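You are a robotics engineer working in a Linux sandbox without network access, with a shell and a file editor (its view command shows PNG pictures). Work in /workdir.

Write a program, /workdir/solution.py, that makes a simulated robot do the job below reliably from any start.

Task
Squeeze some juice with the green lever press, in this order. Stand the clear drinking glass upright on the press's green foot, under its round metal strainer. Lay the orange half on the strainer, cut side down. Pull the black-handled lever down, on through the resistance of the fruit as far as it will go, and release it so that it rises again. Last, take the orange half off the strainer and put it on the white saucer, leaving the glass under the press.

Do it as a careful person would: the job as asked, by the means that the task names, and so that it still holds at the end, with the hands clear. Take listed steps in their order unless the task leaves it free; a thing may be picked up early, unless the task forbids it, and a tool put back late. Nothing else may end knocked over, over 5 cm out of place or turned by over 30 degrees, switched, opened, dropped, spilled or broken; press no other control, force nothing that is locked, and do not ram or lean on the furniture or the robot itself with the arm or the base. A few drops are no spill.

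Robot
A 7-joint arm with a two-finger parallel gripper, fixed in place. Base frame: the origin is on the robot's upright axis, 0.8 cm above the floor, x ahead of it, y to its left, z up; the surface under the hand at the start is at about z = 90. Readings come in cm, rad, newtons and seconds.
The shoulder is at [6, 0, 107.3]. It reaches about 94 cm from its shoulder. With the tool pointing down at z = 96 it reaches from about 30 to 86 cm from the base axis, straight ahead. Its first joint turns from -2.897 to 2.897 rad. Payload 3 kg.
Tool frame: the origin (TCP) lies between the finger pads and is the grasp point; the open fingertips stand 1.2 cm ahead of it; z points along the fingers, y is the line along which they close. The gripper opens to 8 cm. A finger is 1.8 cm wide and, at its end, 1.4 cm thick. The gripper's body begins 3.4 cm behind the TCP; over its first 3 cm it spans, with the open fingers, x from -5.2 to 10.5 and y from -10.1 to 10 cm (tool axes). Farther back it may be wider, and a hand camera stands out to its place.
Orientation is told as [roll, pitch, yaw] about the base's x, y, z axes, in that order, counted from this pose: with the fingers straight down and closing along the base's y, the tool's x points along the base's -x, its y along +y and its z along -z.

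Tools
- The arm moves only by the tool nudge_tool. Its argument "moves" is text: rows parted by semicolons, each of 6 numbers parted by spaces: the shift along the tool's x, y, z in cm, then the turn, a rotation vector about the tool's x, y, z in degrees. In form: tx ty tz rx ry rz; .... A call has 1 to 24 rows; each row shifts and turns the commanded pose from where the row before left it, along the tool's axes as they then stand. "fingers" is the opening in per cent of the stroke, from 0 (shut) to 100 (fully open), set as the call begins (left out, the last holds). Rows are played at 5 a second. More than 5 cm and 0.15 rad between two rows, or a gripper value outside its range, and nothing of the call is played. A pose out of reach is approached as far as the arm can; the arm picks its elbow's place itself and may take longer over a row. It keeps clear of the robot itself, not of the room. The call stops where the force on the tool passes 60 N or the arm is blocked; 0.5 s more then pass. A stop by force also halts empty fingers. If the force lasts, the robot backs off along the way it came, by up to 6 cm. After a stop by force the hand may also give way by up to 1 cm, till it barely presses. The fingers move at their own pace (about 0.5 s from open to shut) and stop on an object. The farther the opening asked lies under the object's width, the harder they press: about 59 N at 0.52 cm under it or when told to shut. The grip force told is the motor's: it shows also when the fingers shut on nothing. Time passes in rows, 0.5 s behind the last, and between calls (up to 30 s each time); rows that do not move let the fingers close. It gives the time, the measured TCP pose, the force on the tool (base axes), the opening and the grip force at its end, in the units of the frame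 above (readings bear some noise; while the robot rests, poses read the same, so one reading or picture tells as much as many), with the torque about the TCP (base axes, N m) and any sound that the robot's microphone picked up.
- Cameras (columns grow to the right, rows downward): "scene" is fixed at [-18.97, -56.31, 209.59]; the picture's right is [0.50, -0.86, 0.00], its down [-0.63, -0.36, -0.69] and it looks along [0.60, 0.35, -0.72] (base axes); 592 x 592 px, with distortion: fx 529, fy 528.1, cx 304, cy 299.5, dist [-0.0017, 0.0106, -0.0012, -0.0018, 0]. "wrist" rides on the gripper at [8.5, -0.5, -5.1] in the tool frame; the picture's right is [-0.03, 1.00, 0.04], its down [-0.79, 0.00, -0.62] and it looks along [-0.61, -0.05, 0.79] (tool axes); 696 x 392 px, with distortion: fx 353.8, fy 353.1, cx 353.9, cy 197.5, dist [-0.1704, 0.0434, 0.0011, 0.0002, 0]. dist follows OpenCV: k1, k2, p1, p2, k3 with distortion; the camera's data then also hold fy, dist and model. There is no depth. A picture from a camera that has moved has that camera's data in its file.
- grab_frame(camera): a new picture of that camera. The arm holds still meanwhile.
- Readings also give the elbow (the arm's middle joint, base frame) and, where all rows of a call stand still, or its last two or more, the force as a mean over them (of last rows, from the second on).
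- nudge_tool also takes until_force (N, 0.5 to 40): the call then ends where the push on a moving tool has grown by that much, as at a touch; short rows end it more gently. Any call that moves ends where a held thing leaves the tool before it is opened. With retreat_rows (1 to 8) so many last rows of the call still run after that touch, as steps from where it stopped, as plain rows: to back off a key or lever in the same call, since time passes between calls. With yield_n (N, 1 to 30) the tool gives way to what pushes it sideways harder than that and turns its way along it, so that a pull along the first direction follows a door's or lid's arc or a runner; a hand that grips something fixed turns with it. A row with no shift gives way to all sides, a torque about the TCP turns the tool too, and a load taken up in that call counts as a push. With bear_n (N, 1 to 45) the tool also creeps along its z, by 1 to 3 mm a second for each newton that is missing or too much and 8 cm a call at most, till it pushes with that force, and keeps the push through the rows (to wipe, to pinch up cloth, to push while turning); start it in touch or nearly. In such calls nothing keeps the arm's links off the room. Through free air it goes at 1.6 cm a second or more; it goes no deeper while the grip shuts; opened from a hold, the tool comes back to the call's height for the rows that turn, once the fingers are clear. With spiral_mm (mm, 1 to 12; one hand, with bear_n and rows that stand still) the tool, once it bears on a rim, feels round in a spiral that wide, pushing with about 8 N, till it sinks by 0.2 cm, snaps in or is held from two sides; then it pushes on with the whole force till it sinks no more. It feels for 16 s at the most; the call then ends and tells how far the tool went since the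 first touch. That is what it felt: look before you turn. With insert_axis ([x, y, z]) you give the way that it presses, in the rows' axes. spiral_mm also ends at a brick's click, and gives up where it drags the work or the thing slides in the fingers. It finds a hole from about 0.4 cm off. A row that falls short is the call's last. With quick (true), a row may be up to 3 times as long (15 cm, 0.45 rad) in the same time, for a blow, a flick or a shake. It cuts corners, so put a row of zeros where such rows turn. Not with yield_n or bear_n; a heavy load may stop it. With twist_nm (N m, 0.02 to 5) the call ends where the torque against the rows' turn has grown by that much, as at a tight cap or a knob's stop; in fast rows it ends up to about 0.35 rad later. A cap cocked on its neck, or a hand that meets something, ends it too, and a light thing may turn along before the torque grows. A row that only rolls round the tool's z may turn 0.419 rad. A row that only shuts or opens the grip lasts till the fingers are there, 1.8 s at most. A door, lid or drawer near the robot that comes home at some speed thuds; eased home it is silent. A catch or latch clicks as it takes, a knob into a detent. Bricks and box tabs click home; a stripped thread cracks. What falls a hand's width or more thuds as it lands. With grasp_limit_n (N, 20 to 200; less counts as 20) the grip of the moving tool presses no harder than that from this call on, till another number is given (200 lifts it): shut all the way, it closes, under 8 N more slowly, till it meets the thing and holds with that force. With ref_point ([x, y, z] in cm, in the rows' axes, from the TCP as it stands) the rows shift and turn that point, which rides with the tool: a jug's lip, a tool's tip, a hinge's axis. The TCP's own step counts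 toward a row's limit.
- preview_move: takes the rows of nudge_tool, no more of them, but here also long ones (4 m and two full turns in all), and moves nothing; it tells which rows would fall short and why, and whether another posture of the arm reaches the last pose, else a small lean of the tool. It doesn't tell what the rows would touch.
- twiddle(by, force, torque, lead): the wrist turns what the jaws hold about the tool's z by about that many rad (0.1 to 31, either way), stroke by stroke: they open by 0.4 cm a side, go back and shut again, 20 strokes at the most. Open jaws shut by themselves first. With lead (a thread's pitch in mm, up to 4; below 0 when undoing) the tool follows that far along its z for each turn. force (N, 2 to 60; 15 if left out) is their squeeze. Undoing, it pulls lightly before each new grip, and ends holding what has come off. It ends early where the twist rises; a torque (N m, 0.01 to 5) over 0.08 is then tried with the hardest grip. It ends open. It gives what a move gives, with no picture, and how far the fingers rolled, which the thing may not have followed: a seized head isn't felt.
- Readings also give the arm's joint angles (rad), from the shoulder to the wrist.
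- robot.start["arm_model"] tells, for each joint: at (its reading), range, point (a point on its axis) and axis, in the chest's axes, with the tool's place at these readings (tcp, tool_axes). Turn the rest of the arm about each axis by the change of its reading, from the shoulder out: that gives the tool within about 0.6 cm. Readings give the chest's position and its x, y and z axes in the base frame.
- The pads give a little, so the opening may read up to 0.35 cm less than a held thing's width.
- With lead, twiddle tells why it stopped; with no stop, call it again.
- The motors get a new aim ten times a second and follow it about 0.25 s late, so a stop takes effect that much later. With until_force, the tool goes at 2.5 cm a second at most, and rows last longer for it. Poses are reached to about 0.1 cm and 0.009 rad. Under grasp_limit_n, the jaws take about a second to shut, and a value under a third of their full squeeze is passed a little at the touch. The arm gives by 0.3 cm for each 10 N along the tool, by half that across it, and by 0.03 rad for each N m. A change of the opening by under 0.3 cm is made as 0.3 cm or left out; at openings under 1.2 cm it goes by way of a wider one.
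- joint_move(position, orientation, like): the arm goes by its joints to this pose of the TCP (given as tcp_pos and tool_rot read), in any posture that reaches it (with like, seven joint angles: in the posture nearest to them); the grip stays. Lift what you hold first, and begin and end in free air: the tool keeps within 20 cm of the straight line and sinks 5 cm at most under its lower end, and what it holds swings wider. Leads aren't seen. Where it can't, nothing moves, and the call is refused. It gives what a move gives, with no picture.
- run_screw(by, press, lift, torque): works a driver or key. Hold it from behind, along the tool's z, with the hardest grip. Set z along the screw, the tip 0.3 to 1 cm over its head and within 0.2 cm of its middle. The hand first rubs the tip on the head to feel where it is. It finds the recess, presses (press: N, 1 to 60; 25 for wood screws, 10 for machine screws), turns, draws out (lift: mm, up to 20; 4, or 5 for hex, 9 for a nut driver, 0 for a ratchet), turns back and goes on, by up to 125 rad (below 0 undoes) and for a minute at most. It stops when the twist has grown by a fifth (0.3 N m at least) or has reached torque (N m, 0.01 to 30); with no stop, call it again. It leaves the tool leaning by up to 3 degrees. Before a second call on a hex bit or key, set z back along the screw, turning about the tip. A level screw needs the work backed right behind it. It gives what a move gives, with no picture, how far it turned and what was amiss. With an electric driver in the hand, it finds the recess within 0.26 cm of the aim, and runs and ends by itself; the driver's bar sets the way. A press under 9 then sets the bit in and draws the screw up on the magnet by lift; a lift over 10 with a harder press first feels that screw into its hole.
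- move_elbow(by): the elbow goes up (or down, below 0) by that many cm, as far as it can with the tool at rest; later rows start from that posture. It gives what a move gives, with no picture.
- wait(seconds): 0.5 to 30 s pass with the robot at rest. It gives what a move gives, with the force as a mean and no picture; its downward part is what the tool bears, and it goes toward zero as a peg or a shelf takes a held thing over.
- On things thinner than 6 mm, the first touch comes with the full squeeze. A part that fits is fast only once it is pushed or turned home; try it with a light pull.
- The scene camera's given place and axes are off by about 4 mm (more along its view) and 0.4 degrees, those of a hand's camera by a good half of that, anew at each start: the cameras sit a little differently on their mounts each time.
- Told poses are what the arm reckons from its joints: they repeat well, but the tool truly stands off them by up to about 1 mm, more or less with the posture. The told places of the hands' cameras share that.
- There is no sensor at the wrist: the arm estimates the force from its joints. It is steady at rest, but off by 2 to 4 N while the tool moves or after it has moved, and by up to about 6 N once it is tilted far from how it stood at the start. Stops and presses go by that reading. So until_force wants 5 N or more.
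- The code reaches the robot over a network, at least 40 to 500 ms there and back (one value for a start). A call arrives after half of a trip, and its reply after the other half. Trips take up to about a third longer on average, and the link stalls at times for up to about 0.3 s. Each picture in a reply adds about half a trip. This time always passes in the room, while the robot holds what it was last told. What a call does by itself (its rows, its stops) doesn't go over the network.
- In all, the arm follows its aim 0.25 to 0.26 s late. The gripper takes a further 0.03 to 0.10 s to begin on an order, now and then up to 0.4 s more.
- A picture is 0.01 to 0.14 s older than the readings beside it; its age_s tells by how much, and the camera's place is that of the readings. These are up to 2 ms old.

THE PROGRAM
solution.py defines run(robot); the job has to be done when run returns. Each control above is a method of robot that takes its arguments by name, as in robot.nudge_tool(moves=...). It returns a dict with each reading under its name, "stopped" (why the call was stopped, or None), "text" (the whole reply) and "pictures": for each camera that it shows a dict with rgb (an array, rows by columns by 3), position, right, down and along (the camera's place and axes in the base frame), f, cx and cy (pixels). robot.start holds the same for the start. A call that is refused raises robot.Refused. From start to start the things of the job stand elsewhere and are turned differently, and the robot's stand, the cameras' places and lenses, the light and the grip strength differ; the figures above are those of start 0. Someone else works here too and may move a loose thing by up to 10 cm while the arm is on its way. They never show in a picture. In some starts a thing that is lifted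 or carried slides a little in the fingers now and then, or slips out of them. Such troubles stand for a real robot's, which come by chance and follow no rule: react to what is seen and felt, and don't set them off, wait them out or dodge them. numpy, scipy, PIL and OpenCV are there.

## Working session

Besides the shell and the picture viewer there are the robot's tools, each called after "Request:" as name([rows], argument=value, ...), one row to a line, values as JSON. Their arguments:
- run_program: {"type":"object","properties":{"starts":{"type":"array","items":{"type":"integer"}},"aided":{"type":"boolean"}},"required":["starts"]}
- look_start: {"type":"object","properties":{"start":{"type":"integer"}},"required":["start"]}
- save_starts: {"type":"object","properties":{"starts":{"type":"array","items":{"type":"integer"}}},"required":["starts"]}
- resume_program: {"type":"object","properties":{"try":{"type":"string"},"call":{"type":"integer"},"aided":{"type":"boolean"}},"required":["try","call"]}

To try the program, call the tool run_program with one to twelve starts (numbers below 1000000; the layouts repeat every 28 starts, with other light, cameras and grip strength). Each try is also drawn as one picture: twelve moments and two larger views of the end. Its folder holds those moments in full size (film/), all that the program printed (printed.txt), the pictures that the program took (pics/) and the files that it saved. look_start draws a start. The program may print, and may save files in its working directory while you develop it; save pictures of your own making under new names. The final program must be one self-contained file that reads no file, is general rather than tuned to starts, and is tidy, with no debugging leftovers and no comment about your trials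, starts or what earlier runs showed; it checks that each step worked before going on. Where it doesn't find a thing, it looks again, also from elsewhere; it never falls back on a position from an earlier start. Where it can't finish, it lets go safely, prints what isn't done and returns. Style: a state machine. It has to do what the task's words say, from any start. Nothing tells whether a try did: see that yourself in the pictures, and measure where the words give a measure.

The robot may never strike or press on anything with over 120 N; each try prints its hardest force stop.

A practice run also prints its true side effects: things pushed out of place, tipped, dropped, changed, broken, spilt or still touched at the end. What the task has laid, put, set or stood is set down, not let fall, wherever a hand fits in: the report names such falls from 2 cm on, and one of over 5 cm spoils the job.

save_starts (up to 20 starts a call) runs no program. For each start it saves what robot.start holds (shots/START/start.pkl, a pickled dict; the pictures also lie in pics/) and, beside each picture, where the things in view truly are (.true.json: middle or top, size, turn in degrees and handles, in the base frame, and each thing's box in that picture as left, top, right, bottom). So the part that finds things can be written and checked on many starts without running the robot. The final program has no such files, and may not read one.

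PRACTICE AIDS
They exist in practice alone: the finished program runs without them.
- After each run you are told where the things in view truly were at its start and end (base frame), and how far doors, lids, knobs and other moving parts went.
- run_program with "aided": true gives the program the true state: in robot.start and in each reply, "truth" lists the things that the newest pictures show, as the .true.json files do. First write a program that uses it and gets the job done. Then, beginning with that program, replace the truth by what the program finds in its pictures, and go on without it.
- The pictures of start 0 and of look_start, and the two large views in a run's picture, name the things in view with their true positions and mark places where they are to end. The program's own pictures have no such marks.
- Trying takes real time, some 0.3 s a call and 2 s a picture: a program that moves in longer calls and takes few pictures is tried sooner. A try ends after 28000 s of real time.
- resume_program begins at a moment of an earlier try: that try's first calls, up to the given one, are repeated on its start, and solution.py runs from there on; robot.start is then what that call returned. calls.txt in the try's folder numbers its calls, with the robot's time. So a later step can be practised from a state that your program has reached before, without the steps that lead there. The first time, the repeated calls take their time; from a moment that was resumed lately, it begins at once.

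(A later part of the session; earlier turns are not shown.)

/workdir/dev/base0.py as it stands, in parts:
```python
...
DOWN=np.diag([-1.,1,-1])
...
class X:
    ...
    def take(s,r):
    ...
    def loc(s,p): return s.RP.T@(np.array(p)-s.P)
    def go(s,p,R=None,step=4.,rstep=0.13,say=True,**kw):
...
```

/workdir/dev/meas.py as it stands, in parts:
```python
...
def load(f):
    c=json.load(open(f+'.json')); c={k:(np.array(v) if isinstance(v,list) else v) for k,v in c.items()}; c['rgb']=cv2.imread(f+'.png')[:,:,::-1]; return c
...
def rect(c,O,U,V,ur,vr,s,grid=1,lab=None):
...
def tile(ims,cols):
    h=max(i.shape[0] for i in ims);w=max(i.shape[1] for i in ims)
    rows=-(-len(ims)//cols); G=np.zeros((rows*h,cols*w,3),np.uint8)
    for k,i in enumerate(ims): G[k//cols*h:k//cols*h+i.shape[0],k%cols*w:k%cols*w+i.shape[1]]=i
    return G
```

View /workdir/v/a.png

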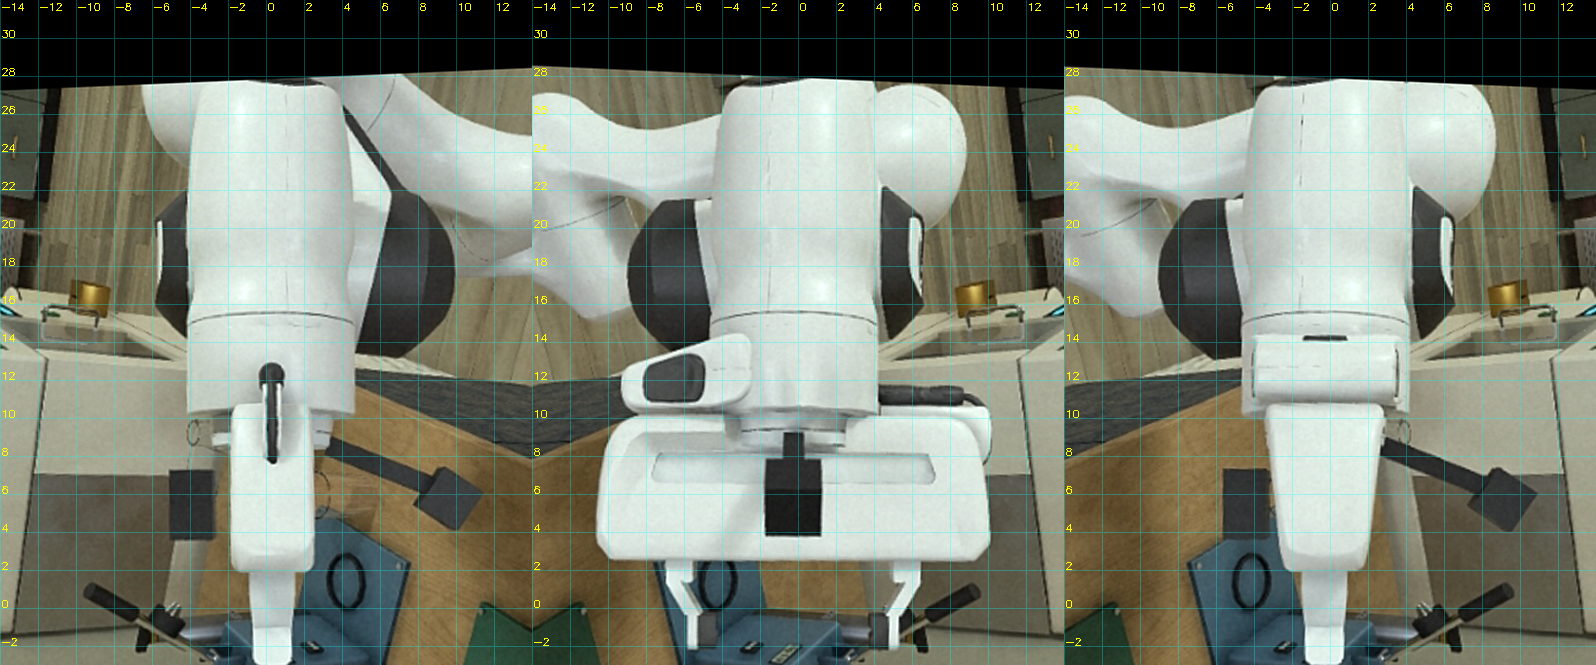

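```bash
cd /workdir && mkdir -p src && cat > src/10_kin.py <<'E'
# ---------------------------------------------------------------- kinematics

def turn_about(axis, angle):
    """Rotation matrices about the x (0), y (1) or z (2) axis."""
    angle = np.asarray(angle, float)
    i, j = (axis + 1) % 3, (axis + 2) % 3
    m = np.zeros(angle.shape + (3, 3))
    m[..., axis, axis] = 1
    m[..., i, i] = m[..., j, j] = np.cos(angle)
    m[..., j, i] = np.sin(angle)
    m[..., i, j] = -np.sin(angle)
    return m


def wrap(angle):
    return (angle + np.pi) % (2 * np.pi) - np.pi


def link_frames(q):
    """Origins (n, 7, 3) and axes (n, 7, 3, 3) of the links; the last is the tool."""
    q = np.atleast_2d(q)
    axes = [turn_about(2, q[:, 0])]
    for joint in range(1, 7):
        axes.append(axes[-1] @ turn_about(2 - joint % 2, q[:, joint]))
    shoulder = np.broadcast_to(SHOULDER, (len(q), 3))
    elbow = shoulder + axes[2] @ UPPER_ARM
    wrist = elbow + axes[3] @ FOREARM
    tcp = wrist + axes[5] @ WRIST_TO_TCP
    return np.stack([shoulder] * 3 + [elbow, wrist, wrist, tcp], 1), np.stack(axes, 1)


def postures(point, axes, q7):
    """Joint angles (4, n, 7) that reach a base-frame pose for given last joints; NaN where none."""
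    link6 = axes @ turn_about(2, -q7)
    v = np.einsum("nji,j->ni", link6, SHOULDER - point) + WRIST_TO_TCP
    a, b = np.linalg.norm(UPPER_ARM), np.linalg.norm(FOREARM)
    found = []
    with np.errstate(invalid="ignore", divide="ignore"):
        q4 = (np.arccos(((v * v).sum(1) - a * a - b * b) / (2 * a * b))
              + np.arcsin(UPPER_ARM[0] / a) - np.arcsin(FOREARM[0] / b))
        u = -(turn_about(1, -q4) @ UPPER_ARM + FOREARM)
        for side in (1, -1):
            across = side * np.sqrt(u[:, 0] ** 2 - v[:, 1] ** 2)
            q6 = np.arctan2(across, u[:, 2]) - np.arctan2(v[:, 0], v[:, 2])
            q5 = np.arctan2(0, u[:, 0]) - np.arctan2(v[:, 1], across)
            m = link6 @ turn_about(1, -q6) @ turn_about(2, -q5) @ turn_about(1, -q4)
            for lean in (1, -1):
                q1 = np.arctan2(lean * m[:, 1, 2], lean * m[:, 0, 2])
                q2 = lean * np.arccos(np.clip(m[:, 2, 2], -1, 1))
                q3 = np.arctan2(lean * m[:, 2, 1], -lean * m[:, 2, 0])
                found.append(np.stack([q1, q2, q3, q4, wrap(q5), wrap(q6), q7], 1))
    return np.array(found)
E
cat > dev/k0.py <<'E'
SHOULDER = np.array([6.0, 0.0, 107.3])
UPPER_ARM = np.array([8.25, 0.0, 31.6])
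FOREARM = np.array([-8.25, 0.0, 38.4])
WRIST_TO_TCP = np.array([-8.8, 0.0, 20.7])
E
cat dev/base0.py dev/k0.py src/10_kin.py > solution.py; cat >> solution.py <<'E'
def run(robot):
    np.set_printoptions(suppress=True,precision=3,linewidth=200)
    x=X(robot)
    lim=np.array(robot.start['arm_model']['range'])
    def jq(q):
        o,a=link_frames(np.array(q)); p,R=o[0,-1],a[0,-1]
        try:
            r=x.take(robot.joint_move(position=p.tolist(),orientation=Rot.from_matrix(R@DOWN).as_euler('xyz').tolist(),like=list(map(float,q)))); x.cp,x.cR=p,R
            print('t',r['time_s'],'want',np.array(q),'dq',np.array(r['joint angles'])-q,'dp',x.p-p,r['stopped'])
        except robot.Refused as e: print(e)
    def q(): return np.array(x.last['joint angles'])
    def wiggle():
        x.take(robot.nudge_tool(moves='0 0 0 0 0 0;0 0 0 0 0 0;0 0 0 0 0 0')); print('  still',q())
        for d in ([0,0,1],[0,0,-1],[0,0,6],[0,0,-6],[0,0,6],[0,0,-6]):
            x.go(x.loc(x.cp)+d,step=1,say=False); print('  ',d,q(),x.last['time_s'],x.last['stopped'], np.abs(link_frames(q())[0][0,-1]-x.p).max().round(2))
    x.go([-30,-5,45])
    for qq in ([0.5,-0.8,-0.4,2.2,0.3,1.5,0.0],[0.8,-0.9,-0.9,2.2,-0.5,1.5,0.5],[0.1,-0.9,0,2.85,0,0.2,0],[0.1,-0.9,0,2.85,0,-0.3,0],[0.1,-0.9,0,2.6,1.3,1.2,-1.2]):
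        jq(qq); wiggle()
E
python3 - <<'E'
exec(open('/workdir/solution.py').read())
q=np.array([0.19373, -0.09966, 0.04817, 1.57952, 0.00367, 1.66278, 0.24103])
o,a=link_frames(q); print(o[0],a[0,-1].round(3)); print(postures(o[0,-1],a[0,-1],np.array([q[6]])).round(3))
E
```

```text
[[  6.           0.         107.3       ]
 [  6.           0.         107.3       ]
 [  6.           0.         107.3       ]
 [ 10.88444447   1.36310391 139.56308494]
 [ 47.27502475  10.39031494 151.26170145]
 [ 47.27502475  10.39031494 151.26170145]
 [ 55.80086645  12.47052786 130.55149291]] [[-1.    -0.001 -0.001]
 [-0.001  1.    -0.001]
 [ 0.001 -0.001 -1.   ]]
[[[-2.948e+00  1.000e-01 -3.093e+00  1.580e+00  4.000e-03  1.663e+00
    2.410e-01]]

 [[ 1.940e-01 -1.000e-01  4.800e-02  1.580e+00  4.000e-03  1.663e+00
    2.410e-01]]

 [[ 2.460e-01  1.638e+00  3.141e+00  1.580e+00  3.138e+00  3.084e+00
    2.410e-01]]

 [[-2.896e+00 -1.638e+00 -1.000e-03  1.580e+00  3.138e+00  3.084e+00
    2.410e-01]]]
```

Request:
run_program(starts=[9], aided=true)

```text
start 9: the program ran to its end; ended at 67 s after 41 calls; force stops 0; side effects: orange press lever was not taken as far as it goes; picture: runs/007_start9/film.png
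truly, at the start (base frame, cm): juice glass middle [50.7, -29.9, 94.4], turned -136.0 degrees; foot of the orange press top [66.1, 9.9, 90.7], turned -180.0 degrees; orange half middle [44.1, 29.5, 90.7]; press strainer top [66.1, 9.9, 110.8], turned -180.0 degrees; orange press lever middle [69.7, 9.9, 130.9], turned to -0.0 degrees (shut 0.0, open 68.0); saucer middle [62.5, 34.1, 90.3], turned -56.0 degrees; carbonator clamp lever middle [70.0, -28.1, 124.4], turned to 0.0 degrees (shut 0.0, open 60.0)
truly, at the end (base frame, cm): juice glass middle [50.7, -29.9, 94.4], turned -136.0 degrees; foot of the orange press top [66.1, 9.9, 90.7], turned -180.0 degrees; orange half middle [44.1, 29.5, 90.7]; press strainer top [66.1, 9.9, 110.8], turned -180.0 degrees; orange press lever middle [69.7, 9.9, 130.9], turned to -0.0 degrees (shut 0.0, open 68.0); saucer middle [62.5, 34.1, 90.3], turned -56.0 degrees; nut mill run key middle [61.8, 46.4, 104.3], slid to -0.0 (shut 0.0, open 0.4)
truly, parts that move: orange press lever turns from 0 (shut) to 68 (open) degrees: -0 at the start, -0 to -0 on the way, -0 at the end; carbonator clamp lever turns from 0 (shut) to 60 (open) degrees: 0 at the start, 0 to 0 on the way, 0 at the end; gas key slides from 0 (shut) to 4 (open) mm: -0 at the start, -0 to -0 on the way, -0 at the end; nut mill run key slides from 0 (shut) to 4 (open) mm: -0 at the start, -0 to -0 on the way, -0 at the end
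454]
   [0, 0, 1] [ 0.744 -0.838 -0.867  2.178 -0.44   1.494  0.452] 18.3 None 0.07
   [0, 0, -1] [ 0.738 -0.84  -0.876  2.204 -0.445  1.471  0.45 ] 19.2 None 0.03
   [0, 0, 6] [ 0.761 -0.799 -0.826  2.046 -0.394  1.599  0.443] 21.1 None 0.04
   [0, 0, -6] [ 0.744 -0.848 -0.878  2.204 -0.452  1.477  0.457] 23.1 None 0.03
   [0, 0, 6] [ 0.771 -0.806 -0.829  2.044 -0.401  1.602  0.45 ] 25.0 None 0.08
   [0, 0, -6] [ 0.74  -0.845 -0.876  2.206 -0.449  1.473  0.454] 26.9 None 0.03
t 29.5 want [ 0.1  -0.9   0.    2.85  0.    0.2   0.  ] dq [ 0.005 -0.001 -0.009  0.    -0.012  0.001  0.007] dp [-0.036 -0.017 -0.009] None
  still [ 0.106 -0.901 -0.009  2.85  -0.012  0.202  0.007]
   [0, 0, 1] [ 0.106 -0.908 -0.009  2.827 -0.012  0.23   0.007] 31.7 None 0.08
   [0, 0, -1] [ 0.106 -0.901 -0.009  2.85  -0.012  0.201  0.007] 32.6 None 0.05
   [0, 0, 6] [ 0.108 -0.922 -0.009  2.705 -0.01   0.368  0.007] 34.7 None 0.02
   [0, 0, -6] [ 0.106 -0.902 -0.009  2.852 -0.01   0.201  0.007] 36.6 None 0.02
   [0, 0, 6] [ 0.106 -0.922 -0.007  2.705 -0.01   0.367  0.007] 38.5 None 0.04
   [0, 0, -6] [ 0.105 -0.901 -0.007  2.85  -0.01   0.201  0.007] 40.4 None 0.02
t 42.0 want [ 0.1  -0.9   0.    2.85  0.   -0.3   0.  ] dq [-0.001 -0.002 -0.002 -0.002 -0.01   0.005  0.007] dp [0.009 0.053 0.011] None
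  still [ 0.099 -0.901 -0.002  2.85  -0.01  -0.297  0.007]
   [0, 0, 1] [ 0.099 -0.911 -0.003  2.827 -0.012 -0.264  0.007] 44.2 None 0.03
   [0, 0, -1] [ 0.099 -0.901 -0.002  2.85  -0.01  -0.297  0.007] 45.2 None 0.03
   [0, 0, 6] [ 0.101 -0.922 -0.003  2.704 -0.012 -0.131  0.007] 47.1 None 0.04
   [0, 0, -6] [ 0.099 -0.899 -0.003  2.848 -0.012 -0.297  0.007] 49.0 None 0.03
   [0, 0, 6] [ 0.103 -0.923 -0.005  2.705 -0.012 -0.129  0.005] 50.9 None 0.01
   [0, 0, -6] [ 0.101 -0.901 -0.005  2.85  -0.012 -0.298  0.005] 52.8 None 0.04
t 55.7 want [ 0.1 -0.9  0.   2.6  1.3  1.2 -1.2] dq [ 0.024 -0.002 -0.012  0.002 -0.01  -0.02   0.006] dp [0.017 0.002 0.036] None
  still [ 0.126 -0.902 -0.012  2.602  1.288  1.178 -1.194]
   [0, 0, 1] [ 0.124 -0.901 -0.014  2.581  1.279  1.183 -1.173] 57.9 None 0.05
   [0, 0, -1] [ 0.127 -0.904 -0.014  2.604  1.29   1.175 -1.194] 58.8 None 0.05
   [0, 0, 6] [ 0.127 -0.881 -0.019  2.463  1.239  1.215 -1.072] 60.8 None 0.05
   [0, 0, -6] [ 0.127 -0.904 -0.012  2.604  1.29   1.176 -1.194] 62.7 None 0.04
   [0, 0, 6] [ 0.126 -0.88  -0.019  2.463  1.239  1.216 -1.073] 64.6 None 0.05
   [0, 0, -6] [ 0.126 -0.904 -0.012  2.604  1.292  1.176 -1.194] 66.5 None 0.02
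```

```bash
cd /workdir && head -20 runs/007_start9/printed.txt
```

```text
t1.8 at [-30.09  -5.01  44.92] err [-0.09 -0.01 -0.08] F [-1.1  0.9  0. ] w 8.0 0.2 q [0.143, -0.679, 0.01, 1.991, 0.007, 1.829, 0.154] None []
t 3.4 want [ 0.5 -0.8 -0.4  2.2  0.3  1.5  0. ] dq [-0.022  0.006  0.013 -0.003  0.009  0.006 -0.01 ] dp [-0.036 -0.022  0.07 ] None
  still [ 0.476 -0.794 -0.386  2.197  0.309  1.506 -0.009]
   [0, 0, 1] [ 0.482 -0.782 -0.384  2.166  0.312  1.524  0.   ] 5.6 None 0.04
   [0, 0, -1] [ 0.475 -0.792 -0.386  2.197  0.311  1.504 -0.01 ] 6.5 None 0.06
   [0, 0, 6] [ 0.499 -0.726 -0.382  2.002  0.328  1.623  0.042] 8.4 None 0.01
   [0, 0, -6] [ 0.463 -0.791 -0.379  2.199  0.318  1.508 -0.017] 10.3 None 0.05
   [0, 0, 6] [ 0.508 -0.728 -0.386  2.002  0.325  1.621  0.047] 12.2 None 0.02
   [0, 0, -6] [ 0.471 -0.792 -0.382  2.201  0.314  1.504 -0.014] 14.2 None 0.03
t 16.1 want [ 0.8 -0.9 -0.9  2.2 -0.5  1.5  0.5] dq [-0.056  0.052  0.019  0.006  0.051 -0.029 -0.046] dp [-0.037 -0.04  -0.016] None
  still [ 0.742 -0.845 -0.878  2.204 -0.45   1.475  0.454]
   [0, 0, 1] [ 0.744 -0.838 -0.867  2.178 -0.44   1.494  0.452] 18.3 None 0.07
   [0, 0, -1] [ 0.738 -0.84  -0.876  2.204 -0.445  1.471  0.45 ] 19.2 None 0.03
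   [0, 0, 6] [ 0.761 -0.799 -0.826  2.046 -0.394  1.599  0.443] 21.1 None 0.04
   [0, 0, -6] [ 0.744 -0.848 -0.878  2.204 -0.452  1.477  0.457] 23.1 None 0.03
   [0, 0, 6] [ 0.771 -0.806 -0.829  2.044 -0.401  1.602  0.45 ] 25.0 None 0.08
   [0, 0, -6] [ 0.74  -0.845 -0.876  2.206 -0.449  1.473  0.454] 26.9 None 0.03
t 29.5 want [ 0.1  -0.9   0.    2.85  0.    0.2   0.  ] dq [ 0.005 -0.001 -0.009  0.    -0.012  0.001  0.007] dp [-0.036 -0.017 -0.009] None
  still [ 0.106 -0.901 -0.009  2.85  -0.012  0.202  0.007]
   [0, 0, 1] [ 0.106 -0.908 -0.009  2.827 -0.012  0.23   0.007] 31.7 None 0.08
```

```bash
cd /workdir && cat >> dev/meas.py <<'E'
def truth(s):
    T={t['name']:t for t in json.load(open(f'/workdir/shots/{s}/pics/000_scene.true.json'))['things']}
    p=T['press strainer']; l=T['orange press lever']; P=np.array(p['top'])-[0,0,21.5]; a=np.radians(p['yaw']+180)
    return T,P,a
def local(c,P,a):
    R=np.array([[np.cos(a),np.sin(a),0],[-np.sin(a),np.cos(a),0],[0,0,1]])
    c=dict(c); c['position']=R@(c['position']-P)
    for k in ('right','down','along'): c[k]=R@c[k]
    return c
def shot(s,cam='scene'):
    T,P,a=truth(s); return local(load(f'/workdir/shots/{s}/pics/000_{cam}'),P,a)
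E
python3 - <<'E'
import sys; sys.path.insert(0,'dev')
from meas import *
a=rect(shot(11),[0,0,0],[0,-1,0],[1,0,0],(-85,60),(-45,40),6,10)
b=rect(shot(22),[0,0,0],[0,-1,0],[1,0,0],(-35,110),(-45,40),6,10)
c=rect(shot(24),[0,0,0],[1,0,0],[0,0,1],(-15,25),(10,66),10,5)
d=rect(shot(13),[0,40,0],[1,0,0],[0,0,1],(-25,30),(-5,65),8,5)
e=rect(shot(3),[0,-38,0],[1,0,0],[0,0,1],(-25,30),(-5,65),8,5)
f=rect(shot(25),[-3,0,0],[0,-1,0],[0,0,1],(-85,-25),(-5,65),7.5,5)
A=np.hstack([a,b]);B=tile([c,d,e,f],4)
cv2.imwrite('v/a.png',tile([A,B],1))
E
```

```text
(no output)
```

View /workdir/v/a.png

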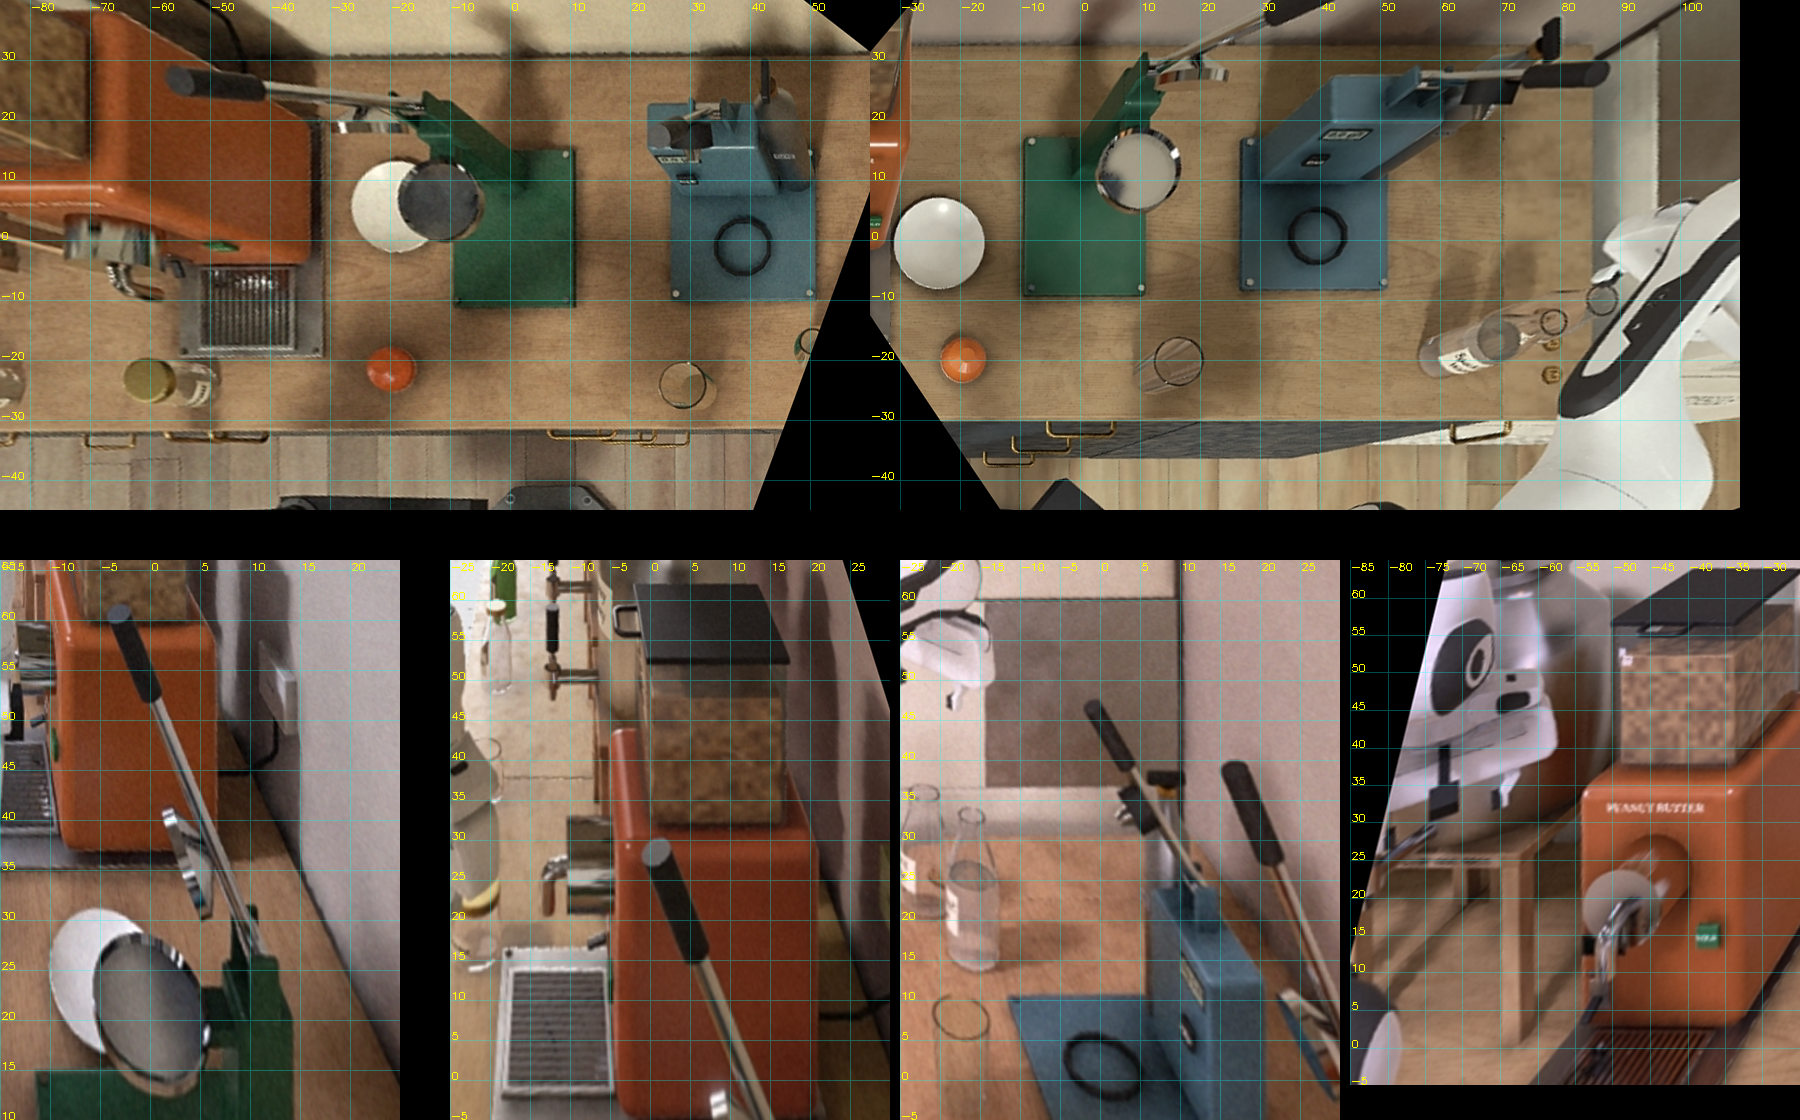

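```bash
cd /workdir && python3 - <<'E'
import sys; sys.path.insert(0,'dev')
from meas import *
def ray(c,u,v):
    d=c['along']+(u-c['cx'])/c['f']*c['right']+(v-c['cy'])/c['fy']*c['down']; return d/np.linalg.norm(d)
def tri(obs):
    A=np.zeros((3,3));b=np.zeros(3)
    for s,u,v in obs:
        c=load(f'shots/{s}/pics/000_scene'); d=ray(c,u,v); M=np.eye(3)-np.outer(d,d); A+=M; b+=M@c['position']
    return np.linalg.solve(A,b).round(1)
print('foot',tri([(11,1319-1184,897-592),(12,506,490),(28,648-592,1033-592),(0,42,575)]))
print('head',tri([(11,1240-1184,668-592),(3,532,828-592),(20,1672-1184,462),(2,1690-1184,515)]))
print('plate',tri([(11,1357-1184,990-592),(12,381,382)]))
E
```

```text
foot [-16.3  17.9  72.7]
head [-11.9  18.9 155.3]
plate [24.7 18.7 96.4]
```

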